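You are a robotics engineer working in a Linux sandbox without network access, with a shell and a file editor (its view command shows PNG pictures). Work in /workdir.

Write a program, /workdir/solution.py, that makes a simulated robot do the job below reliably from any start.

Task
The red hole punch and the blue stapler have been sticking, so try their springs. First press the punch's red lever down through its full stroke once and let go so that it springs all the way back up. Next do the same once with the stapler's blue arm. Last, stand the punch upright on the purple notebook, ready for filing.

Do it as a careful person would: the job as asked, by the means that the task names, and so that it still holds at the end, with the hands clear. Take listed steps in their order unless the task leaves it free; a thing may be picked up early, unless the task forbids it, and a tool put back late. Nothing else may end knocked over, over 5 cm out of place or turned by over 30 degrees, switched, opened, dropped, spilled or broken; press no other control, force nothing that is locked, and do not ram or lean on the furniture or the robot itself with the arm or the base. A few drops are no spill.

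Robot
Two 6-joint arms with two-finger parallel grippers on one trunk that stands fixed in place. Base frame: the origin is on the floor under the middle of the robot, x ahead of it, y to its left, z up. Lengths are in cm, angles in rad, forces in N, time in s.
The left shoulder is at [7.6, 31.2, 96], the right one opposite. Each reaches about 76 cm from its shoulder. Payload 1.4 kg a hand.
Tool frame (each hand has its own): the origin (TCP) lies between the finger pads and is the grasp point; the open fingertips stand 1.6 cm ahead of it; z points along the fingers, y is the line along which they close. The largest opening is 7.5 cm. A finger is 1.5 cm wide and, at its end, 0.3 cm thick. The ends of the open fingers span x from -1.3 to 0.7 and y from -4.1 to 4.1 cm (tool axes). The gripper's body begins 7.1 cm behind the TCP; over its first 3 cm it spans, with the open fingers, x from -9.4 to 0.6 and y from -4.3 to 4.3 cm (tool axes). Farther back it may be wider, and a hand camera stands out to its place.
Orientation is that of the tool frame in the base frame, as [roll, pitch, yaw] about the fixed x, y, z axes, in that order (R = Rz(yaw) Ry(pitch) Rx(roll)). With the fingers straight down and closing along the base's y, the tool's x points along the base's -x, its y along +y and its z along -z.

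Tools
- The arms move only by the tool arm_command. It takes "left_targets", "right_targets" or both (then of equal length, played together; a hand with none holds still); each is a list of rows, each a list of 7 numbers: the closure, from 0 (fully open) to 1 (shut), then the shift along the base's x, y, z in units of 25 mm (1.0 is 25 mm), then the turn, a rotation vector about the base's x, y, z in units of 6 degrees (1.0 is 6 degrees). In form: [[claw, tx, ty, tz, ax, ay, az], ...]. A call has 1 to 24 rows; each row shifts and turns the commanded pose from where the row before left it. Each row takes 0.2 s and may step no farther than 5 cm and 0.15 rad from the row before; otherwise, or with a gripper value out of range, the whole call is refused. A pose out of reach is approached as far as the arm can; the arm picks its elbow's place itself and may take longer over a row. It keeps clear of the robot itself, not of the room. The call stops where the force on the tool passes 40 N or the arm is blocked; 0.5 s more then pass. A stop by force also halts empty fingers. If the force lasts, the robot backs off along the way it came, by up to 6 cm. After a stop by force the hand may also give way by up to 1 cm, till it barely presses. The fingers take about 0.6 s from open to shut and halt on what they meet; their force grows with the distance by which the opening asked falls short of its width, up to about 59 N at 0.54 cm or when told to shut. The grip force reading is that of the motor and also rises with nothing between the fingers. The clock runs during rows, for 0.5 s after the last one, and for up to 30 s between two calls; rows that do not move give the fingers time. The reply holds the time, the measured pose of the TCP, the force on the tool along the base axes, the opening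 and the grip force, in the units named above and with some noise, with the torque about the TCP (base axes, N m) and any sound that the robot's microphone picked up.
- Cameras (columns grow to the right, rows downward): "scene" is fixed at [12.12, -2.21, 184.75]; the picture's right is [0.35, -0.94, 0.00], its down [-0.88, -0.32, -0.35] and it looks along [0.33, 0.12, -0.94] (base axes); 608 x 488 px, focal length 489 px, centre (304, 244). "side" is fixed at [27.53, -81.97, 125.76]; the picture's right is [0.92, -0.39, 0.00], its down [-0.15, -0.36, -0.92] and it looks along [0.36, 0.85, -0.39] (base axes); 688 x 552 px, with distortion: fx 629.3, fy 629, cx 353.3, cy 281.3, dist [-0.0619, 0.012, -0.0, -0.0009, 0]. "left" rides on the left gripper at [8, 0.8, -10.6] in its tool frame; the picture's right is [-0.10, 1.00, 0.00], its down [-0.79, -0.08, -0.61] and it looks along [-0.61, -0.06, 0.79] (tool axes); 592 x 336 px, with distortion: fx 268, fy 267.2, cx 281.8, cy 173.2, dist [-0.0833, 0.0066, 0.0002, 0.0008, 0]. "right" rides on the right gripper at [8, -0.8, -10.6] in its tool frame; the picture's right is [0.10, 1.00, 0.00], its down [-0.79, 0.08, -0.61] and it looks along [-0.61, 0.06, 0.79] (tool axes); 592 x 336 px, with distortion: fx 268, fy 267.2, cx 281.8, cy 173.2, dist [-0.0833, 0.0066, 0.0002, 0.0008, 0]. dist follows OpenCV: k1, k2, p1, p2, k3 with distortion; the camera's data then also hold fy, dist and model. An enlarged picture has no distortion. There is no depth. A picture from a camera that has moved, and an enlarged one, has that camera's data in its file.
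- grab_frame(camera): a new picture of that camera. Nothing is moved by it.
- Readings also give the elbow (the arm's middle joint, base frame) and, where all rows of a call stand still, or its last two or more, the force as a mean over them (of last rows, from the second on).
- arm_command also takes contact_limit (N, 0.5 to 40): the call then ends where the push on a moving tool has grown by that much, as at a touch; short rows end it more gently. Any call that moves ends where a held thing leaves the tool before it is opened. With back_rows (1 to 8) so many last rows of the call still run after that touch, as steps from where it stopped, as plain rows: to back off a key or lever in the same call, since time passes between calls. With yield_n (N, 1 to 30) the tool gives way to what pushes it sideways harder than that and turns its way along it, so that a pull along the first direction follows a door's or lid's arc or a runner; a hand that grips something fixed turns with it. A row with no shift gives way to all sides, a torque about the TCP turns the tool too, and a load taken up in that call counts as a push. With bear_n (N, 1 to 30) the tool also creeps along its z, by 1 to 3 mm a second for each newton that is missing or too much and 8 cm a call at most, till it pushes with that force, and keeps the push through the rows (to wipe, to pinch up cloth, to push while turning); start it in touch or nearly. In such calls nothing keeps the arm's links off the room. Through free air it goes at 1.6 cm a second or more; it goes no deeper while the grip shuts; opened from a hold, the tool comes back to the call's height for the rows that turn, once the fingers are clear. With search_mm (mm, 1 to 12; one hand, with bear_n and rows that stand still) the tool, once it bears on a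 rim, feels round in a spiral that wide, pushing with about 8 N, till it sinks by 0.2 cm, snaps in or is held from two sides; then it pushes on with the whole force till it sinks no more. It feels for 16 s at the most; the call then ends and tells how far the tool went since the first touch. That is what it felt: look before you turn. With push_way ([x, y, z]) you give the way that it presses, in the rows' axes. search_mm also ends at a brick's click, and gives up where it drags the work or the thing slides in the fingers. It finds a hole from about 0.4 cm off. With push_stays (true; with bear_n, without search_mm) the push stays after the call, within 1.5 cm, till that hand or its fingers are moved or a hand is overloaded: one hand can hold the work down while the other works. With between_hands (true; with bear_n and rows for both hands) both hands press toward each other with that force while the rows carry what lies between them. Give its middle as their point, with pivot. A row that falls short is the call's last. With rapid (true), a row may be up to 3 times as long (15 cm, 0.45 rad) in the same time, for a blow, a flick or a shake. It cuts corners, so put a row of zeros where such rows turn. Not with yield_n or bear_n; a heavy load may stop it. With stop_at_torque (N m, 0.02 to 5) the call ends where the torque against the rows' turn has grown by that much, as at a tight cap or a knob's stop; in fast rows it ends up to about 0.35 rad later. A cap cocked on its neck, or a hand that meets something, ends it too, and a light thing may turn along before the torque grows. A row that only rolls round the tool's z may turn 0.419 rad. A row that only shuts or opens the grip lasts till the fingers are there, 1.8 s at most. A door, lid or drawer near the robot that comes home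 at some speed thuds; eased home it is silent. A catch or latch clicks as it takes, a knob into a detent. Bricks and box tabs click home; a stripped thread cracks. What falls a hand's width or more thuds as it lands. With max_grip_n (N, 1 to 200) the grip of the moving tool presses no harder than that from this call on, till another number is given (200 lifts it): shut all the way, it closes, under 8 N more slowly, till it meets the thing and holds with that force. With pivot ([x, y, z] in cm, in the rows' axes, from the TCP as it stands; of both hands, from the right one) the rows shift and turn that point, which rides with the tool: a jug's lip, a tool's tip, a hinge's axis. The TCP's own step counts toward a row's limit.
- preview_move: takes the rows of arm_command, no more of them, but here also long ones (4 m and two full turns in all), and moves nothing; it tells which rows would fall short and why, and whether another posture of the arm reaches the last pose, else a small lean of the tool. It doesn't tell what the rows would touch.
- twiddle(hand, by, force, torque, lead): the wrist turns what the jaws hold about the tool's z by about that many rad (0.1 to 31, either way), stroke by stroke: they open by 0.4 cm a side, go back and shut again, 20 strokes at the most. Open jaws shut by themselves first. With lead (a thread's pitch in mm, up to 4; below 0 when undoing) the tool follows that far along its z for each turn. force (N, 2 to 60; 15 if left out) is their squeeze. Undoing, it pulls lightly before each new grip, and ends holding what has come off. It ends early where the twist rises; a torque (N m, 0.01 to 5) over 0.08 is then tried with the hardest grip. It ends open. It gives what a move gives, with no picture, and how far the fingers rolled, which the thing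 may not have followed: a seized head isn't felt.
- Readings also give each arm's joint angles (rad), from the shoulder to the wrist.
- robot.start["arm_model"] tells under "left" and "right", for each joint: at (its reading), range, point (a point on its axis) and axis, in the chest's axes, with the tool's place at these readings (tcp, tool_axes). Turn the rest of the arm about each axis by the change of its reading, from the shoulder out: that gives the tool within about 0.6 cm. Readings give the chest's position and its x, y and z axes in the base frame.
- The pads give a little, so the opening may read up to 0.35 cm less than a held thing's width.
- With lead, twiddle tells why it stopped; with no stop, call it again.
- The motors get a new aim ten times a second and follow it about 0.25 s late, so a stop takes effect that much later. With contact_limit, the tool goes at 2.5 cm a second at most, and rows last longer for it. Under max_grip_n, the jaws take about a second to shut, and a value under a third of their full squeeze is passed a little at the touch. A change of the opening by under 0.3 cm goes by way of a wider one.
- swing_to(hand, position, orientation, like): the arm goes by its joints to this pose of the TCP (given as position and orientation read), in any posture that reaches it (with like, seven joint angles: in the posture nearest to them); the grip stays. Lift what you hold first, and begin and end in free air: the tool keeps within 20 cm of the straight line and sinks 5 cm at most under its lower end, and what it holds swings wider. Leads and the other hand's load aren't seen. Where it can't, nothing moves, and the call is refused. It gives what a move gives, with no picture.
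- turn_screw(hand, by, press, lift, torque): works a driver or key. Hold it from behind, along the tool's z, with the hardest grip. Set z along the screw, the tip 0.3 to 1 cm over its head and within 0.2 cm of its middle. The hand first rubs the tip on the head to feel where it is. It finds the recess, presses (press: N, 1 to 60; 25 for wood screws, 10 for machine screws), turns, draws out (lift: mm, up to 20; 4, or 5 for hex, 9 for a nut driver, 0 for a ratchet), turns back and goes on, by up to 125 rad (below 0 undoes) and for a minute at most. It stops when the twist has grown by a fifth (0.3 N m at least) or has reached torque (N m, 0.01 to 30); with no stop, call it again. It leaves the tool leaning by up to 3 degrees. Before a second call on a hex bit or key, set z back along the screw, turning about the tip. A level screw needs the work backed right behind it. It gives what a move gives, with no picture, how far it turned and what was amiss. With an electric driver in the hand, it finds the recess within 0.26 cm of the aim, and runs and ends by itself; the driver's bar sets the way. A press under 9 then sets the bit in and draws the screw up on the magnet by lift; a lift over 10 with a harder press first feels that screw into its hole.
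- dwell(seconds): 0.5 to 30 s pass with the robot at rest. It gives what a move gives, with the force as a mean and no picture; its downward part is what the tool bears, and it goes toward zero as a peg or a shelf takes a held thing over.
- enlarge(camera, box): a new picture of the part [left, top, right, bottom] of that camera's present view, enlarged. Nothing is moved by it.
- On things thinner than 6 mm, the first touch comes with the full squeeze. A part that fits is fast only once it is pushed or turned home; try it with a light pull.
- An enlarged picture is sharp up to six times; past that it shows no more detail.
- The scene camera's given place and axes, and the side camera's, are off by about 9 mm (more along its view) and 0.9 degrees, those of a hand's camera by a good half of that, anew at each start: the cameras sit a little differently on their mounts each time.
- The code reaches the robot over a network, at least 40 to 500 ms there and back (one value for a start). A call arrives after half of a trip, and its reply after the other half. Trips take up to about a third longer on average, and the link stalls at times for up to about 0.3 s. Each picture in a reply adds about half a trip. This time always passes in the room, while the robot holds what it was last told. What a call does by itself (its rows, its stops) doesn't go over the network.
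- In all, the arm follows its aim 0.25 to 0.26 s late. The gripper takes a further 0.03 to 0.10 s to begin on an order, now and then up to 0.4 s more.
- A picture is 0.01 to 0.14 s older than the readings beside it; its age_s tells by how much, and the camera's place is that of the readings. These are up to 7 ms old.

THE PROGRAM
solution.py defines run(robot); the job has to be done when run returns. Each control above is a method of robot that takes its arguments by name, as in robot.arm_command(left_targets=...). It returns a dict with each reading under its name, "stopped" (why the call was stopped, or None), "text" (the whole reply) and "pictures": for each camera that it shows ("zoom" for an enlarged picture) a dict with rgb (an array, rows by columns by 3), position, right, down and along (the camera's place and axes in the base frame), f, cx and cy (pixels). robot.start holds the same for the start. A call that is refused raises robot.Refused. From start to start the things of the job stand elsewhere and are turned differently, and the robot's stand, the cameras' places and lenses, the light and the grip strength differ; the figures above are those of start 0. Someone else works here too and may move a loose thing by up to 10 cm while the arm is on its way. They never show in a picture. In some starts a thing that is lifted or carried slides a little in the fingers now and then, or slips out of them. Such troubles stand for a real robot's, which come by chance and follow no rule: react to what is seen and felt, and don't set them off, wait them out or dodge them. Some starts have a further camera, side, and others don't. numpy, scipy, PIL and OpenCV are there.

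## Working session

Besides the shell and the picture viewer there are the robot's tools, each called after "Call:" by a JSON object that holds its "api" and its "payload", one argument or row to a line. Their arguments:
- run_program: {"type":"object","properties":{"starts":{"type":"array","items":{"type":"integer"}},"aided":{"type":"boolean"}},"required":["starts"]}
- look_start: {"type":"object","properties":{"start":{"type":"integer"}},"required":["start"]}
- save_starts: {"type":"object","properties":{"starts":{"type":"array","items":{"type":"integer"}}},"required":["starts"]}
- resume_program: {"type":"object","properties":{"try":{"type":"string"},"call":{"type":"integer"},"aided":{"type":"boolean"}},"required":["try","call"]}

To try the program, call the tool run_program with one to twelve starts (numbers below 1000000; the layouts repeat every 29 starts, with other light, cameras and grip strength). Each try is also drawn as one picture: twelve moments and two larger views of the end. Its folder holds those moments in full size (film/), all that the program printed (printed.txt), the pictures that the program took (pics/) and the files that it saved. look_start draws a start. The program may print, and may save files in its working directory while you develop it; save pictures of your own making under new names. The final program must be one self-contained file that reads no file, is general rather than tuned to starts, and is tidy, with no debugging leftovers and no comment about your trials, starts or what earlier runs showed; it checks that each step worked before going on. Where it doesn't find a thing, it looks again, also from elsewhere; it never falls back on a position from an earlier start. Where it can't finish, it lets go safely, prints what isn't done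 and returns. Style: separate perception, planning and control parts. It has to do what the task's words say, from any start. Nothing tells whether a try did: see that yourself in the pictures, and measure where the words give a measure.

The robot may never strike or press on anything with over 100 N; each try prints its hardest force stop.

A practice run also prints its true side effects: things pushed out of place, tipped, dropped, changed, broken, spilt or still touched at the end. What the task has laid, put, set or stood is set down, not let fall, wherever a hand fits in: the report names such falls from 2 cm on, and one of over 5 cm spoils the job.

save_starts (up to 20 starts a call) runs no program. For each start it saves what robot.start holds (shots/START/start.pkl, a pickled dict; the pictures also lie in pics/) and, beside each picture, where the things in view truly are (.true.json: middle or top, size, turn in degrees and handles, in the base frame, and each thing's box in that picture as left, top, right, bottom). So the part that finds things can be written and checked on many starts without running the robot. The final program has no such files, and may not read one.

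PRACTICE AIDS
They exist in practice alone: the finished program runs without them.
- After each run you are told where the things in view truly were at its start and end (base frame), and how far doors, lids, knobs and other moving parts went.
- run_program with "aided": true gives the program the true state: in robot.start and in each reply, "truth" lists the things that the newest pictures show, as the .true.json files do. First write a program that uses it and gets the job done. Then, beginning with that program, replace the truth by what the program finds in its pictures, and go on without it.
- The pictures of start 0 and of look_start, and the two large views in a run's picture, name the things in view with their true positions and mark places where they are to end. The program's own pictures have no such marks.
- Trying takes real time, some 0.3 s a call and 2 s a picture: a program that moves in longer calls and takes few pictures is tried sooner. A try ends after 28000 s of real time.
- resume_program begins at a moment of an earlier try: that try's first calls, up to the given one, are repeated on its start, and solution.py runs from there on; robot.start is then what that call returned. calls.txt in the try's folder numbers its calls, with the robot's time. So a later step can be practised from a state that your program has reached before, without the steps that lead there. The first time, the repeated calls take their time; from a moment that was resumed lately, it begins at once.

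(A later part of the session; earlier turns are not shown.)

View /workdir/dev/m1.png

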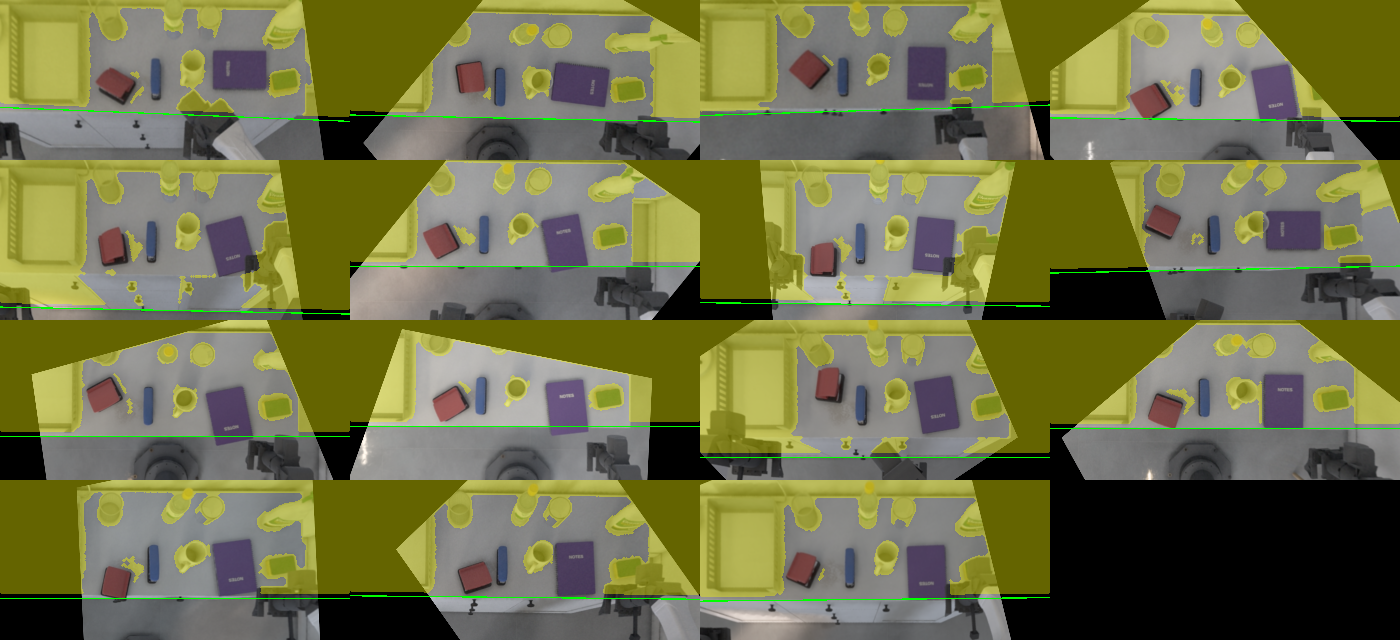

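```bash
cd /workdir && ls && ls src dev runs && cat src/a_head.py
```

```text
dev
pics
runs
shots
solution.py
src
start0
dev:
build.sh
exp1.py
exp2.py
exp3.py
exp4.py
feas.py
fitgeo.py
fitgeo2.py
lib0.py
m.py
m1.png
m2.png
montage.py
mp.png
ms.png
sol.py
t_map.py
t_perc.py
tips.py
tips2.py

runs:
002_start1
002_start9
003_start0
003_start13
003_start14
003_start3
003_start6
003_start8
004_start13
005_start13
006_start1
006_start2
007_start2
007_start4

src:
a_head.py
b_perception.py
"""Press the hole punch and the stapler once each, then stand the punch on the notebook.

Lengths are in cm, angles in rad, forces in N. A pose is a 4 x 4 matrix in the base frame.
A thing's own frame has its origin under its middle and z up; where it has a lever,
y points from the pressed end to the hinge.
"""
from dataclasses import dataclass, field, replace
from itertools import product

import cv2
import numpy as np
from scipy import ndimage
from scipy.optimize import least_squares
from scipy.spatial.transform import Rotation

X, Y, Z = np.eye(3)
DEG = np.pi / 180


class Setback(Exception):
    """A step did not go as planned; it may be tried anew after a fresh look."""


class GiveUp(Exception):
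    """The job cannot be finished."""


# ============================================================================ geometry

def unit(vector):
    return np.asarray(vector, float) / np.linalg.norm(vector)


def turn(axis, angle):
    """Rotation matrix about a unit axis; a stack of them for an array of angles."""
    return Rotation.from_rotvec(np.multiply.outer(angle, axis)).as_matrix()


def pose(rotation=np.eye(3), position=(0, 0, 0)):
    matrix = np.eye(4)
    matrix[:3, :3], matrix[:3, 3] = rotation, position
    return matrix


def shifted(matrix, shift):
    return pose(position=shift) @ matrix


def turn_about(rotation, point):
    return pose(rotation, point - rotation @ point)


def apply(matrix, points):
    """Points moved by a pose, or by each pose of a stack."""
    moved = np.asarray(points, float) @ np.swapaxes(matrix[..., :3, :3], -1, -2)
    return moved + (matrix[..., None, :3, 3] if matrix.ndim > 2 else matrix[:3, 3])


def gap(start, end):
    """Shift and rotation vector that lead from one pose to another."""
    return end[:3, 3] - start[:3, 3], Rotation.from_matrix(end[:3, :3] @ start[:3, :3].T).as_rotvec()


def wrap(angle):
    return (angle + np.pi) % (2 * np.pi) - np.pi


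def grid(xs, ys, zs):
    return np.array(list(product(xs, ys, zs)), float)


# ============================================================================ shapes

@dataclass(frozen=True, eq=False)
class Shape:
    """A thing as convex pieces: coloured and fixed, coloured and hinged, and black."""
    name: str
    hue: float
    size: tuple
    body: list
    lever: list = field(default_factory=list)
    black: list = field(default_factory=list)
    pivot: np.ndarray = None
    stroke: float = 0.0
    button: np.ndarray = None
    press_force: float = 0.0

    def swing(self, angle):
        """Motion of the lever when it is pressed by this angle."""
        return turn_about(turn(X, angle), self.pivot) if self.lever else np.eye(4)

    def coloured(self, angle):
        swing = self.swing(angle)
        return self.body + [apply(swing, piece) for piece in self.lever]


def slab(half_x, ys, zs, radius, bevel):
    """A box with rounded upright corners and a bevelled top."""
    levels = ((zs[0], radius), (zs[1] - bevel, radius), (zs[1], radius - bevel))
    return np.array([[sx * (half_x - radius + r * np.cos(a)), y + sy * (r * np.sin(a) - radius), z]
                     for sx in (-1, 1) for sy, y in zip((-1, 1), ys)
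                     for a in np.linspace(0, np.pi / 2, 4) for z, r in levels])


def section(y, half_width, bottom, top, crown):
    """Cross-section of a lever with a flat underside and an arched top."""
    return np.array([[u * half_width, y, top - crown * u * u] for u in (-1, -0.6, 0, 0.6, 1)]
                    + [[-half_width, y, bottom], [half_width, y, bottom]])


PUNCH_SECTIONS = [section(*row, 0.22) for row in (
    (2.85, 5.33, 3.70, 4.25), (1.15, 5.33, 4.80, 5.40), (-0.70, 5.33, 5.65, 6.28),
    (-2.40, 5.33, 6.20, 6.85), (-4.00, 5.33, 6.52, 7.18), (-4.80, 4.90, 6.65, 7.25))]
STAPLER_SECTIONS = [section(*row) for row in (
    (-6.85, 0.70, 4.45, 5.35, 0.4), (-6.35, 1.52, 4.40, 5.68, 0.7), (-4.50, 1.72, 4.30, 5.80, 0.7),
    (-1.00, 1.78, 4.10, 5.68, 0.7), (3.00, 1.76, 3.80, 5.00, 0.7), (6.70, 1.65, 3.25, 4.02, 0.6),
    (7.20, 1.00, 3.15, 3.50, 0.3))]

PUNCH = Shape("hole punch", hue=2, size=(11.5, 10.5, 7.3),
              body=[slab(5.12, (0, 4.35), (1.7, 3.8), 0.35, 0.3)],
              lever=[np.vstack(pair) for pair in zip(PUNCH_SECTIONS, PUNCH_SECTIONS[1:])],
              black=[slab(5.7, (-5.2, 5.2), (0, 1.7), 0.9, 0.2)],
              pivot=np.array([0, 2.85, 3.4]), stroke=16 * DEG,
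              button=np.array([0, -3.2, 7.05]), press_force=24)
STAPLER = Shape("stapler", hue=221, size=(3.8, 15.0, 5.9), body=[],
                lever=[np.vstack(STAPLER_SECTIONS)],
                black=[slab(1.9, (-7.5, 7.5), (0, 0.55), 1.2, 0.2), slab(1.5, (3.8, 7.0), (0, 3.2), 0.3, 0.1)],
                pivot=np.array([0, 5.9, 2.4]), stroke=9 * DEG,
                button=np.array([0, -4.0, 5.8]), press_force=15)
NOTEBOOK = Shape("notebook", hue=266, size=(15.0, 21.0, 1.3),
                 body=[grid((-7.4, 7.4), (-10.5, 10.5), (1.1, 1.3))])
THINGS = (PUNCH, STAPLER, NOTEBOOK)

FULL_OPENING = 7.5
FINGERTIP = np.array([0, 0, 1.6])
FINGER_PROFILE = np.array([(-7.1, -9.0, 2.9), (-5.7, -9.0, 2.9), (-4.4, -6.6, 2.3),
                           (-2.4, -3.9, 1.3), (0.0, -1.8, 0.6), (1.6, -0.7, 0.3)])
RAIL = grid(np.linspace(-9.4, 0.6, 5), np.linspace(-4.3, 4.3, 3), (-10.1, -7.1))


def finger_points(opening, side, steps=8):
    """Points on one finger in the tool frame; the profile gives z, far x and thickness."""
    points = []
    for z in np.linspace(-7.1, 1.6, steps):
        far, thickness = (np.interp(z, FINGER_PROFILE[:, 0], FINGER_PROFILE[:, k]) for k in (1, 2))
        points.append(grid(np.linspace(far, 0.7, steps // 2),
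                           side * (opening / 2 + np.array([0, thickness])), [z]))
    return np.vstack(points)


@dataclass(frozen=True, eq=False)
class Thing:
    """A shape where it was seen. Skew is how a hand was found turned from its reading."""
    shape: Shape
    position: np.ndarray
    yaw: float
    angle: float = 0.0
    skew: np.ndarray = field(default_factory=lambda: np.zeros(3))
    match: float = 0.0
    cost: float = np.inf

    @property
    def pose(self):
        return pose(turn(Z, self.yaw), self.position)

    def footprint(self, margin=0.0, steps=2):
        xs, ys = (np.linspace(-1, 1, steps) * (side / 2 + margin) for side in self.shape.size[:2])
        return apply(self.pose, grid(xs, ys, [0]))

    def covers(self, points, margin=0.0):
        """Which of these points lie over the thing's footprint."""
        local = np.abs(apply(np.linalg.inv(self.pose), points)[..., :2])
        return (local <= np.array(self.shape.size[:2]) / 2 + margin).all(-1)
```

```bash
cd /workdir && cat src/b_perception.py
```

```text
# ============================================================================ perception

TOP_HEIGHT = 80.0
WORK_AREA = np.array([[30.0, -70.0], [100.0, 70.0]])
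GOOD_MATCH = 0.78


class View:
    """A picture freed of distortion and colour cast, with its camera.

    For a hand camera, tool is the hand's pose as read, and shift corrects the camera's mount.
    """

    def __init__(self, picture, tool=None, opening=0.0, shift=(0, 0, 0)):
        focal = picture["f"]
        self.lens = np.array([[focal, 0, picture["cx"] - 0.5],
                              [0, picture.get("fy", focal), picture["cy"] - 0.5], [0, 0, 1]])
        rgb = np.asarray(picture["rgb"], np.float32) / 255
        if picture.get("dist") is not None:
            rgb = cv2.undistort(rgb, self.lens, np.asarray(picture["dist"], float))
        rgb = cv2.GaussianBlur(rgb, (0, 0), 1.0)
        grey = rgb[np.ptp(rgb, axis=2) <= 0.3 * rgb.max(2)]
        if len(grey):
            tint = np.maximum(np.median(grey, 0), 1e-3)
            rgb *= tint.mean() / tint
        self.rgb = rgb
        self.hsv = cv2.cvtColor(rgb, cv2.COLOR_RGB2HSV)
        axes = np.column_stack([picture["right"], picture["down"], picture["along"]])
        self.pose = pose(Rotation.from_matrix(axes).as_matrix(), picture["position"])
        self.tool = tool
        self.hidden = np.ones(rgb.shape[:2], bool)
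        self.hidden[2:-2, 2:-2] = False
        if tool is not None:
            self.pose = shifted(self.pose, tool[:3, :3] @ shift)
            own = [piece for side in (-1, 1) for piece in self.slices(finger_points(opening, side))]
            gripper = self.draw([apply(tool, piece) for piece in own + [RAIL]])
            self.hidden |= ndimage.binary_dilation(gripper, iterations=6)

    @staticmethod
    def slices(finger):
        """A finger's points as convex pieces, each between two neighbouring cross-sections."""
        levels = np.unique(finger[:, 2])
        return [finger[(finger[:, 2] >= low) & (finger[:, 2] <= high)] for low, high in zip(levels, levels[1:])]

    def skewed(self, skew):
        """The camera's pose if the hand is turned by skew from its reading."""
        if self.tool is None:
            return self.pose
        return turn_about(Rotation.from_rotvec(skew).as_matrix(), self.tool[:3, 3]) @ self.pose

    def project(self, points, camera=None):
        camera = self.pose if camera is None else camera
        local = (np.asarray(points, float) - camera[:3, 3]) @ camera[:3, :3]
        return local[..., :2] / np.maximum(local[..., 2:], 0.5) * np.diag(self.lens)[:2] + self.lens[:2, 2]

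    def on_plane(self, pixels, height):
        """Where the rays through these pixels meet a level plane."""
        rays = np.column_stack([pixels, np.ones(len(pixels))]) @ np.linalg.inv(self.lens).T @ self.pose[:3, :3].T
        return self.pose[:3, 3] + rays * (height - self.pose[2, 3]) / np.minimum(rays[:, 2:], -1e-3)

    def pixels_per_cm(self, point):
        return self.lens[0, 0] / max((point - self.pose[:3, 3]) @ self.pose[:3, 2], 5.0)

    def draw(self, pieces, camera=None):
        canvas = np.zeros(self.hidden.shape, np.uint8)
        for piece in pieces:
            corners = np.clip(self.project(piece, camera), -1e4, 1e4).round().astype(np.int32)
            cv2.fillConvexPoly(canvas, cv2.convexHull(corners), 1)
        return canvas > 0

    def blobs(self, shape):
        """Masks of the patches that have the shape's colour, the largest first."""
        hue, saturation, value = np.moveaxis(self.hsv, 2, 0)
        chroma = saturation * value
        mask = (np.abs(wrap((hue - shape.hue) * DEG)) < 22 * DEG) & (saturation > 0.22) & (chroma > 0.02)
        if mask.any():
            mask &= chroma > 0.3 * np.percentile(chroma[mask], 60)
        labels, _ = ndimage.label(ndimage.binary_opening(mask, np.ones((3, 3))))
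        sizes = np.bincount(labels.ravel())[1:]
        return [labels == k + 1 for k in np.argsort(-sizes)[:5] if sizes[k] > 40]


def border(mask, skip=None, most=None):
    """Pixels along the border of a mask, without those under skip."""
    rings = cv2.findContours(mask.astype(np.uint8), cv2.RETR_LIST, cv2.CHAIN_APPROX_NONE)[0]
    points = np.vstack([np.zeros((0, 2), int)] + [ring[:, 0] for ring in rings if len(ring) > 20])
    if skip is not None:
        points = points[~skip[points[:, 1], points[:, 0]]]
    return points[::1 + len(points) // most if most else 1].astype(float)


def outside_by(points, corners):
    """How far each pixel lies outside the convex hull of the corners; negative inside."""
    hull = corners[cv2.convexHull(corners.astype(np.float32), returnPoints=False)[:, 0]]
    edges = np.roll(hull, -1, 0) - hull
    normals = edges[:, ::-1] * [1, -1] / (np.hypot(*edges.T)[:, None] + 1e-9)
    return (points @ normals.T - (hull * normals).sum(1)).max(1)


class Outline:
    """The borders of a thing's coloured and black parts in one view, to fit its shape to."""

    def __init__(self, view, shape, near):
        self.view, self.shape = view, shape
        self.scale = view.pixels_per_cm(near)
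        centre = view.project(near)[::-1]
        blobs = [blob for blob in view.blobs(shape)
                 if np.hypot(*(np.argwhere(blob) - centre).T).min() < 14 * self.scale]
        self.mask = np.zeros_like(view.hidden)
        for blob in blobs:
            if blob.sum() > 0.15 * blobs[0].sum():
                self.mask |= ndimage.binary_fill_holes(blob)
        self.coloured = border(self.mask, view.hidden, 160)
        self.black = np.zeros((0, 2))
        if shape.black and blobs:
            away = ndimage.distance_transform_edt(~self.mask)
            value = view.hsv[..., 2]
            around = (away > 0) & (away < 5 * self.scale)
            dark = ndimage.binary_opening(value < 0.52 * np.percentile(value[around], 75), iterations=2)
            self.black = border(dark | self.mask, view.hidden | (away < 4) | ~around, 120)

    def misses(self, values):
        """Distances in cm of the border points from the outline at these values."""
        body, camera = pose(turn(Z, values[3]), values[:3]), self.view.skewed(values[5:])
        camera = np.linalg.inv(body) @ camera
        parts = ((self.coloured, self.shape.coloured(values[4])), (self.black, self.shape.black))
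        return np.concatenate([np.min([outside_by(points, self.view.project(piece, camera)) for piece in pieces], 0)
                               for points, pieces in parts if len(points)]) / self.scale

    def fit(self, guess, spread):
        """The best pose near the guess; spread: doubt in place, height, yaw, lever and skew."""
        if len(self.coloured) < 25:
            return replace(guess, match=0.0, cost=np.inf)
        prior = np.r_[guess.position, guess.yaw, guess.angle, guess.skew]
        doubt = np.repeat(spread, (2, 1, 1, 1, 3))
        coloured = np.arange(len(self.coloured) + len(self.black)) < len(self.coloured)

        def residuals(steps, reach):
            misses = self.misses(prior + steps * doubt)
            softened = np.sign(misses) * np.sqrt(np.log1p((misses / reach) ** 2))
            weights = np.where(coloured, 1.0, 0.7 if reach < 1 else 0.0)
            return np.r_[softened * weights * min(reach, 0.5) * 5, steps]

        steps = np.zeros(8)
        for reach in (2.0, 0.4, 0.12):
            result = least_squares(residuals, steps, args=(reach,), max_nfev=20, ftol=1e-4,
                                   jac=lambda at, reach: slopes(residuals, at, 1e-3 / np.maximum(doubt, 0.1), reach))
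            steps = result.x
        values = prior + steps * doubt
        found = Thing(self.shape, values[:3], wrap(values[3]), values[4], values[5:], cost=result.cost)
        drawn = self.view.draw([apply(found.pose, piece) for piece in self.shape.coloured(found.angle)],
                               self.view.skewed(found.skew))
        seen = ~self.view.hidden
        return replace(found, match=(drawn & self.mask & seen).sum() / max(((drawn | self.mask) & seen).sum(), 1))


def slopes(function, at, deltas, *args):
    """Jacobian by forward differences."""
    here = function(at, *args)
    return np.column_stack([(function(at + step, *args) - here) / step.sum() for step in np.diag(deltas)])


def spot(view, shape):
    """Rough pose of the patch that best suits the shape's colour and size, or None."""
    best, least = None, 1.0
    for blob in view.blobs(shape):
        ring = view.on_plane(border(blob), TOP_HEIGHT + 0.75 * shape.size[2])[:, :2]
        if not len(ring):
            continue
        middle, sides, angle = cv2.minAreaRect(ring.astype(np.float32))
        misfit = abs(np.log(max(sides[0] * sides[1], 1e-3) / (shape.size[0] * shape.size[1])))
        if misfit < least and (WORK_AREA[0] < middle).all() and (middle < WORK_AREA[1]).all():
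            best, least = Thing(shape, np.array([*middle, TOP_HEIGHT]), angle * DEG), misfit
    return best


def locate(view, rough):
    """Pose of a thing standing on the top, trying each way that it may be facing."""
    outline = Outline(view, rough.shape, rough.position)
    skew = 1e-4 if view.tool is None else 3 * DEG
    fits = [outline.fit(replace(rough, yaw=rough.yaw + k * np.pi / 2), (4.0, 0.05, 15 * DEG, 1e-4, skew))
            for k in range(4 if rough.shape.lever else 2)]
    return min(fits, key=lambda fit: fit.cost)


def mount_shift(views):
    """Correction of a hand camera's place, from where it sees the open fingertips.

    The views are from different places; what is dark in all of them is taken for fingers.
    """
    view = views[-1]
    light = np.max([each.hsv[..., 2] / np.median(each.hsv[..., 2]) for each in views], 0)
    apexes = apply(view.tool, grid([0.7], (-3.85, 3.85), [1.55]))
    seen = []
    for u, v in view.project(apexes).astype(int):
        window = light[v - 28:v + 50, u - 28:u + 28]
        labels, count = ndimage.label(window < np.percentile(window, (8, 70)).mean())
        if not count:
            return None
        rows, columns = np.nonzero(labels == 1 + np.argmax(np.bincount(labels.ravel())[1:]))
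        seen.append([u - 28 + columns[rows <= rows.min() + 2].mean(), v - 28.5 + rows.min()])
    result = least_squares(lambda shift: (view.project(apexes - view.tool[:3, :3] @ shift) - seen).ravel(), np.zeros(3))
    return result.x if np.abs(result.fun).max() < 2.0 and np.linalg.norm(result.x) < 2.2 else None


class Scene:
    """The things, and where the top is bare, from one view from above."""

    CELL = 0.4

    def __init__(self, view, things):
        self.things = {thing.shape: thing for thing in things}
        self.offset = np.zeros(3)
        xs, ys = (np.arange(low, high, self.CELL) for low, high in WORK_AREA.T)
        cells = np.stack(np.meshgrid(xs, ys, [TOP_HEIGHT], indexing="ij"), -1)[:, :, 0]
        pixels = view.project(cells).astype(np.float32)

        def from_above(image):
            return cv2.remap(np.float32(image), pixels, None, cv2.INTER_LINEAR)

        pieces = [apply(thing.pose, piece) for thing in things
                  for piece in thing.shape.coloured(0) + thing.shape.black]
        known = ndimage.binary_dilation(from_above(view.draw(pieces)) > 0, iterations=3)
        seen = from_above(~view.hidden) > 0.99
        shade = np.log(from_above(view.rgb) + 0.01)
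        slope = np.stack(np.gradient(shade, self.CELL, axis=(0, 1)))
        self.front = self.front_edge(slope[0], seen & ~known, cells, things)
        behind = cells[..., 0] - np.polyval(self.front, cells[..., 1])
        ring = ndimage.binary_dilation(known, iterations=8) & ~known & seen & (behind > 1)
        edges = np.linalg.norm(slope, axis=(0, 3))
        plain = (np.abs(shade - np.median(shade[ring], 0)).max(2) < 0.4) & (edges < 0.17) & seen
        labels, _ = ndimage.label(ndimage.binary_opening((plain | known) & (behind > 0.8), iterations=2))
        bare = np.isin(labels, labels[known & (labels > 0)])
        labels, _ = ndimage.label(ndimage.binary_opening(~bare & (behind > 1.6)))
        clutter = (np.bincount(labels.ravel()) * self.CELL ** 2 > 6)[labels] & (labels > 0)
        self.to_clutter = ndimage.distance_transform_edt(~clutter) * self.CELL

    @staticmethod
    def front_edge(slope, usable, cells, things):
        """The line x = a y + b of the top's front edge: the first long edge in front of the things."""
        contrast = np.where(usable, np.linalg.norm(slope, axis=2), np.nan)
        xs, ys = cells[:, 0, 0], cells[0, :, 1]
        places = np.array([thing.position for thing in things])
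        columns = np.flatnonzero((ys > places[:, 1].min() - 10) & (ys < places[:, 1].max() + 10))
        lines = []
        for lean, row in product(np.linspace(-0.1, 0.1, 21), np.flatnonzero(xs < places[:, 0].min() - 1)):
            rows = np.clip(np.round(row + lean * (columns - columns.mean())).astype(int), 0, len(xs) - 1)
            along = contrast[rows, columns]
            if np.isfinite(along).mean() > 0.3:
                lines.append((np.nanpercentile(along, 35), xs[row], lean))
        strong = [line for line in lines if line[0] > max(0.08, 0.25 * max(lines)[0])]
        if not strong:
            return np.array([0, places[:, 0].min() - 4])
        nearest = max(line[1] for line in strong)
        _, x, lean = max(line for line in strong if line[1] > nearest - 1.2)
        return np.array([lean, x - lean * ys[columns].mean()])

    def __getitem__(self, shape):
        thing = self.things[shape]
        return replace(thing, position=thing.position + self.offset)

    def anchor(self, thing):
        """Shift the whole scene so that it agrees with a close look at one thing."""
        self.offset = thing.position - self.things[thing.shape].position

    def from_clutter(self, points):
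        """Level distance from whatever else stands on the top."""
        cells = ((points - self.offset)[..., :2] - WORK_AREA[0]) / self.CELL
        cells = np.clip(cells.round().astype(int), 0, np.array(self.to_clutter.shape) - 1)
        return self.to_clutter[cells[..., 0], cells[..., 1]]

    def from_edge(self, points):
        """How far behind the top's front edge the points lie."""
        local = points - self.offset
        return local[..., 0] - np.polyval(self.front, local[..., 1])
```

```bash
cd /workdir && cat dev/lib0.py dev/feas.py dev/build.sh dev/t_map.py dev/t_perc.py
```

```text
import numpy as np, cv2, pickle
from scipy.spatial.transform import Rotation as Rot
def rot(axis,a): return Rot.from_rotvec(np.asarray(axis,float)*a).as_matrix()
def unit(v): v=np.asarray(v,float); return v/np.linalg.norm(v)
def pose(R,p):
    T=np.eye(4); T[:3,:3]=R; T[:3,3]=p; return T
def apply(T,P): return np.asarray(P,float)@T[:3,:3].T+T[:3,3]
def angle_about(n,a,b): return np.arctan2(n@np.cross(a,b),a@b-(a@n)*(b@n))
class Kin:
    J=[0,1,3,4,5,6]
    def __init__(s,start,side):
        m=start['arm_model'][side]; c=np.array(start['chest position'])
        s.at=np.array(m['at'])[s.J]; s.range=np.array(m['range'])[s.J]
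        s.p=np.array(m['point'])[s.J]+c; s.a=np.array([unit(m['axis'][j]) for j in s.J])
        s.T0=pose(Rot.from_matrix(np.array(m['tool_axes']).T).as_matrix(),np.array(m['tcp'])+c)
        s.W=s.p[5]+s.a[5]*((s.p[4]-s.p[5])@s.a[5])
    def fk(s,q):
        T=np.eye(4); pts=[]
        for a,p,d in zip(s.a,s.p,q-s.at):
            pts.append(apply(T,p)); R=rot(a,d); T=T@pose(R,p-R@p)
        return T@s.T0,np.array(pts)
    def ik(s,T):
        a,p=s.a,s.p; D=T@np.linalg.inv(s.T0); W=apply(D,s.W); n=a[1]
        d0=angle_about(a[0],s.W-p[0],W-p[0]); R1=rot(a[0],d0)
        M=R1.T@D[:3,:3]; v=M@a[5]; sg=np.sign(n@np.cross(a[4],a[5]))
        d4=sg*(np.arcsin(np.clip(n@v,-1,1))-np.arcsin(n@a[5])); R4=rot(a[4],d4)
        phi=angle_about(n,R4@a[5],v); Rp=rot(n,phi)
        d5=angle_about(a[5],a[4],(Rp@R4).T@M@a[4])
        P=R1.T@(W-p[0])+p[0]-Rp@(s.W-p[3])-p[1]
        u,f=p[2]-p[1],p[3]-p[2]; lu,lf,L=map(np.linalg.norm,(u,f,P))
        c=(L*L-lu*lu-lf*lf)/(2*lu*lf)
        if abs(c)>1: return None
        b0=angle_about(n,u,f); d2=np.sign(b0)*np.arccos(c)-b0
        d1=angle_about(n,u+rot(n,d2)@f,P)
        q=s.at+[d0,d1,d2,phi-d1-d2,d4,d5]; mid=s.range.mean(1)
        return (q-mid+np.pi)%(2*np.pi)-np.pi+mid
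    def margin(s,q): return -9 if q is None else min((q-s.range[:,0]).min(),(s.range[:,1]-q).min())
class Arm:
    def __init__(s,robot,side):
        s.robot=robot; s.side=side; s.r=robot.start; s.kin=Kin(robot.start,side) if 'arm_model' in robot.start else None; s.claw=1-s.r[side+'_gripper_width']/7.5
        s.claw=float(np.clip(s.claw,0,1))
    def get(s,k): return np.array(s.r[s.side+'_'+k])
    @property
    def T(s): return pose(Rot.from_euler('xyz',s.get('orientation')).as_matrix(),s.get('position'))
    def rows(s,rows,**kw):
        s.r=s.robot.arm_command(**{s.side+'_targets':[[float(x) for x in r] for r in rows]},**kw); return s.r
    def shift(s,dp,dr=(0,0,0),step=2.0,n=None,hold=0,**kw):
        dp=np.array(dp,float); dr=np.array(dr,float)
        n=n or int(max(1,np.ceil(np.linalg.norm(dp)/step),np.ceil(np.linalg.norm(dr)/.12)))
        rows=[[s.claw,*(dp/n/2.5),*(dr/n/np.radians(6))]]*n+[[s.claw,0,0,0,0,0,0]]*hold
        for i in range(0,len(rows),24):
            s.rows(rows[i:i+24],**kw)
            if s.r['stopped']: break
        return s.r
    def err(s,T): return T[:3,3]-s.T[:3,3],Rot.from_matrix(T[:3,:3]@s.T[:3,:3].T).as_rotvec()
    def goto(s,T,it=1,**kw):
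        for i in range(it): s.shift(*s.err(T),**kw)
        return s.r
    def swing(s,T):
        q=s.kin.ik(T); like=np.insert(q,2,0).tolist()
        s.r=s.robot.swing_to(hand=s.side,position=T[:3,3].tolist(),orientation=Rot.from_matrix(T[:3,:3]).as_euler('xyz').tolist(),like=like); return s.r
    def grip(s,c,n=3,**kw):
        s.claw=c; return s.rows([[c,0,0,0,0,0,0]]*n,**kw)
    def show(s,tag=''):
        print(tag,'t',s.r['clock'],'p',s.get('position'),'F',s.get('wrist_force'),'M',s.get('torque'),'w',s.get('gripper_width'),s.get('finger_force'),s.r['stopped'] or '')
def truth(r): return {t['name']:t for t in r.get('truth',[])}
def punch_pose(t): return pose(rot([0,0,1],np.radians(t['yaw'])),[*t['centre'][:2],t['foot_top_z'][0]])
def tool_R(az,slope,roll=0):
    z=np.array([np.cos(az)*np.cos(slope),np.sin(az)*np.cos(slope),-np.sin(slope)]); y=np.array([-np.sin(az),np.cos(az),0])
    return rot(z,roll)@np.c_[np.cross(y,z),y,z]
def zoom(robot,cam,c,half):
    p=robot.start['pictures'][cam]; d=np.array(c)-p['position']; z=d@p['along']
    u=p['cx']+p['f']*(d@p['right'])/z; v=p['cy']+p['f']*(d@p['down'])/z; h=p['f']*half/z
    H,W=p['rgb'].shape[:2]
    return robot.enlarge(camera=cam,box=[max(0,int(u-h)),max(0,int(v-h*.8)),min(W,int(u+h)),min(H,int(v+h*.8))])
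np.set_printoptions(precision=2,suppress=True,linewidth=200)
def log(*a):
    with open('log.txt','a') as f: print(*a,file=f)
def show(s,tag='',names=()):
    tt=truth(s.r); ex=[]
    for n in names:
        t=tt.get(n,{}); ex.append(t.get('now') if 'now' in t else (t.get('centre'),t.get('yaw'),t.get('tilt')))
    log(tag,'p',s.get('position'),'F',np.array(s.r.get(s.side+'_mean force',s.r[s.side+'_wrist_force'])).round(1),'w',s.get('gripper_width'),s.r['stopped'] or '',*ex)
import sys; sys.path.insert(0,'dev')
from lib0 import *
s=pickle.load(open('shots/6/start.pkl','rb'))
K={sd:Kin(s,sd) for sd in('left','right')}
def boxpts(x,y,z,n=3): return np.array([[a,b,c] for a in np.linspace(*x,n) for b in np.linspace(*y,n) for c in np.linspace(*z,n)])
w=1.6
fing=np.array([[x,sy*(w+t),z] for sy in(-1,1) for z,t,x0 in((1.6,.3,-1),(-1,1,-2),(-3.5,2,-4.5),(-5.7,3,-7),(-7,2.8,-8.8)) for x in np.linspace(x0,.7,4)])
cyl=np.array([[-4.4+3.3*np.cos(a),3.3*np.sin(a),z] for a in np.arange(8)*np.pi/4 for z in(-12,-15,-18,-21,-24,-27)])
H=np.vstack([fing,boxpts((-9.4,.6),(-4.3,4.3),(-10,-7.1),4),cyl,boxpts((6.5,11.5),(-1.5,3),(-14,-9.5)),boxpts((0,7),(0,1),(-13,-12))])
def clear(P,ox,oy):
    P=P-[ox,oy,80]
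    def box(x,y,z): 
        d=np.maximum(np.array([x[0],y[0],-80])-P,P-np.array([x[1],y[1],z])); return (np.linalg.norm(np.maximum(d,0),axis=1)+np.minimum(d.max(1),0)).min()
    return min(box((46.7,90),(-60,90),0),box((51.5,66.5),(3.1,6.9),5.9),box((49.4,84),(33.2,58.8),6.5),box((55,66.5),(-13,-4.5),9.5),box((75.7,83.7),(18,26),9.8),box((75.5,82),(-5.2,1.2),21.5))
def pinch(delta,mis,roll):
    sl=np.radians(15); n=np.array([0,np.sin(sl),np.cos(sl)])
    z=np.array([-np.sin(delta),np.cos(delta),0]); z[2]=-z[1]*np.tan(sl); z=unit(z)
    x=np.cross(n,z); R=rot(x,mis)@np.c_[x,n,z]
    R=R@rot([0,0,1],roll)
    a=abs(np.degrees(delta)); px=np.sign(delta)*np.interp(a,[0,20,45,90],[0,2,3.6,4]); py=np.interp(a,[0,45,90,135],[-3.5,-3.2,-2.4,-2.6])
    return pose(R,[px,py,6.9-(py+3.5)*np.tan(sl)])
for (px,py,ox,oy) in [(52,19.6,0,0),(56,20,0,0),(62,17,0,0),(64.5,25,0,0),(60,27,5,10),(69,25,5,0),(67,22.7,5,5),(69,33,5,10)]:
    out=[]
    for beta in range(-180,180,20):
        P=pose(rot([0,0,1],np.radians(beta-90)),[px,py,80]); best='  --  '
        for mis in range(0,50,10):
            for sd in('left','right'):
                for d in sorted(range(-150,151,15),key=abs):
                    for roll in(0,np.pi):
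                        G=P@pinch(np.radians(d),np.radians(mis),roll); pre=G@pose(np.eye(3),[0,0,-5])
                        if clear(apply(G,H),ox,oy)>1.2 and K[sd].margin(K[sd].ik(G))>.1 and K[sd].margin(K[sd].ik(pre))>.05: best=f'{sd[0]}{mis}/{d}';break
                    if best[0]!=' ':break
                if best[0]!=' ':break
            if best[0]!=' ':break
        out.append(best)
    print((px,py,ox,oy),' '.join(f'{o:8s}' for o in out))
print(' '*16,' '.join(f'{o:<8d}' for o in range(-180,180,20)))
#!/bin/sh
cd /workdir; cat src/*.py > dev/sol.py; cp dev/sol.py solution.py; for f in "$@"; do cat $f >> solution.py; done
import sys,pickle,json,glob,time; sys.path.insert(0,'dev')
from sol import *
from montage import mont
ims=[]
for i in range(15):
    s=pickle.load(open(f'shots/{i}/start.pkl','rb')); T={a['name']:a for a in json.load(open(f'shots/{i}/pics/000_scene.true.json'))['things']}
    v=View(s['pictures']['scene']); th=[locate(v,spot(v,sh)) for sh in THINGS]; t0=time.time(); S=Scene(v,th)
    print(i,S.front.round(2),round(S.from_edge(th[1].position),1),end='; ')
    xs,ys=(np.arange(a,b,S.CELL) for a,b in WORK_AREA.T); c=np.stack(np.meshgrid(xs,ys,[80],indexing='ij'),-1)[:,:,0]
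    im=(255*np.clip(cv2.remap(v.rgb,v.project(c).astype(np.float32),None,1),0,1)**.7)[:,:,::-1].astype(np.uint8).copy()
    m=S.to_clutter==0; im[m]=im[m]*.6+np.array([0,100,100]); im[np.abs(S.from_edge(c))<.25]=(0,255,0)
    ims.append(im[::-1,::-1][15:])
cv2.imwrite('dev/m1.png',mont(ims,4))
import sys,pickle,json,glob,time; sys.path.insert(0,'dev')
from sol import *
np.set_printoptions(precision=2,suppress=True,linewidth=200)
def true(T,sh):
    if sh is PUNCH: t=T['hole punch']; return np.array(t['centre'][:2]),t['yaw']
    if sh is STAPLER: t=T['stapler arm']; return np.array(t['pivot'][:2])-[5.9,0],-90
    t=T['notebook']; return np.array(t['centre'][:2]),t['yaw']
def err(f,T):
    p,y=true(T,f.shape); dy=wrap(f.yaw-y*DEG)/DEG
    if f.shape is NOTEBOOK: dy=(dy+90)%180-90
    return f'{f.position[:2]-p} {dy:.1f} m{f.match:.2f}'
if __name__=='__main__':
  for i in range(15):
    s=pickle.load(open(f'shots/{i}/start.pkl','rb')); T={a['name']:a for a in json.load(open(f'shots/{i}/pics/000_scene.true.json'))['things']}
    v=View(s['pictures']['scene']); t0=time.time()
    o=[err(locate(v,spot(v,sh)),T) for sh in THINGS]
    ms=[mount_shift([View(s['pictures'][sd],pose(Rotation.from_euler('xyz',s[sd+'_orientation']).as_matrix(),s[sd+'_position']),7.5)]) for sd in('left','right')]
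    print(i,*o,*ms,round(time.time()-t0,1),sep=' | ')
  for d in sorted(glob.glob('runs/003_start*')):
    T,out=pickle.load(open(d+'/zooms.pkl','rb')); o=[]
    for cam,name,p in out[:2]:
        v=View(p); sh=PUNCH if name=='hole punch' else STAPLER; r=spot(v,sh); ol=Outline(v,sh,r.position)
        o.append(err(locate(v,r),T)); o.append(np.sort([ol.fit(replace(r,yaw=r.yaw+k*np.pi/2),(4,.05,.26,1e-4,1e-4)).cost for k in range(4)]).round(0))
    print(d,*o)
```

```bash
cd /workdir; nproc; free -g; ls runs/*; cat shots/0/pics/000_scene.true.json | head -c 5000
```

```text
2
               total        used        free      shared  buff/cache   available
Mem:               3           0           3           0           0           3
Swap:              0           0           0
runs/002_start1:
calls.txt
film
film.png
pics
printed.txt
solution.py

runs/002_start9:
calls.txt
film
film.png
pics
printed.txt
solution.py

runs/003_start0:
calls.txt
film
film.png
pics
printed.txt
solution.py
zooms.pkl

runs/003_start13:
calls.txt
film
film.png
pics
printed.txt
solution.py
zooms.pkl

runs/003_start14:
calls.txt
film
film.png
pics
printed.txt
solution.py
zooms.pkl

runs/003_start3:
calls.txt
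film
film.png
pics
printed.txt
solution.py
zooms.pkl

runs/003_start6:
calls.txt
film
film.png
pics
printed.txt
solution.py
zooms.pkl

runs/003_start8:
calls.txt
film
film.png
pics
printed.txt
solution.py
zooms.pkl

runs/004_start13:
calls.txt
film
film.png
pics
printed.txt
solution.py

runs/005_start13:
calls.txt
film
film.png
log.txt
pics
printed.txt
solution.py

runs/006_start1:
calls.txt
film
film.png
log.txt
pics
printed.txt
solution.py

runs/006_start2:
calls.txt
film
film.png
log.txt
pics
printed.txt
solution.py

runs/007_start2:
calls.txt
film
film.png
log.txt
pics
printed.txt
solution.py

runs/007_start4:
calls.txt
film
film.png
log.txt
pics
printed.txt
solution.py
{"time_s": 0.0, "things": [{"name": "hole punch lever", "centre": [55.7, 20.6, 85.8], "handles": [[53.4, 21.9, 87.2]], "moves": "turns", "axis": [-0.5, -0.87, 0.0], "pivot": [59.1, 18.7, 83.4], "now": -0.0, "shut_open": [0.0, 16.0], "box": [243, 163, 298, 209]}, {"name": "stapler arm", "centre": [59.1, 5.0, 84.1], "handles": [[55.0, 5.0, 85.6]], "moves": "turns", "axis": [0.0, -1.0, 0.0], "pivot": [64.9, 5.0, 82.4], "now": -0.0, "shut_open": [0.0, 9.0], "box": [324, 171, 356, 227]}, {"name": "hole punch", "centre": [56.6, 20.1, 81.9], "size": [11.5, 10.5, 3.8], "yaw": -120.0, "tilt": 0, "foot_top_z": [80.0, 83.8], "box": [243, 161, 305, 222]}, {"name": "notebook", "centre": [63.3, -27.9, 80.6], "size": [15.5, 21.0, 1.3], "yaw": 0.0, "tilt": 0, "foot_top_z": [80.0, 81.3], "box": [428, 191, 534, 280]}, {"name": "mug", "centre": [60.7, -8.0, 84.7], "size": [11.6, 7.8, 9.5], "yaw": 150.0, "tilt": 0, "foot_top_z": [80.0, 89.5], "handles": [[56.1, -5.3, 85.5]], "box": [378, 179, 427, 228]}]}
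```

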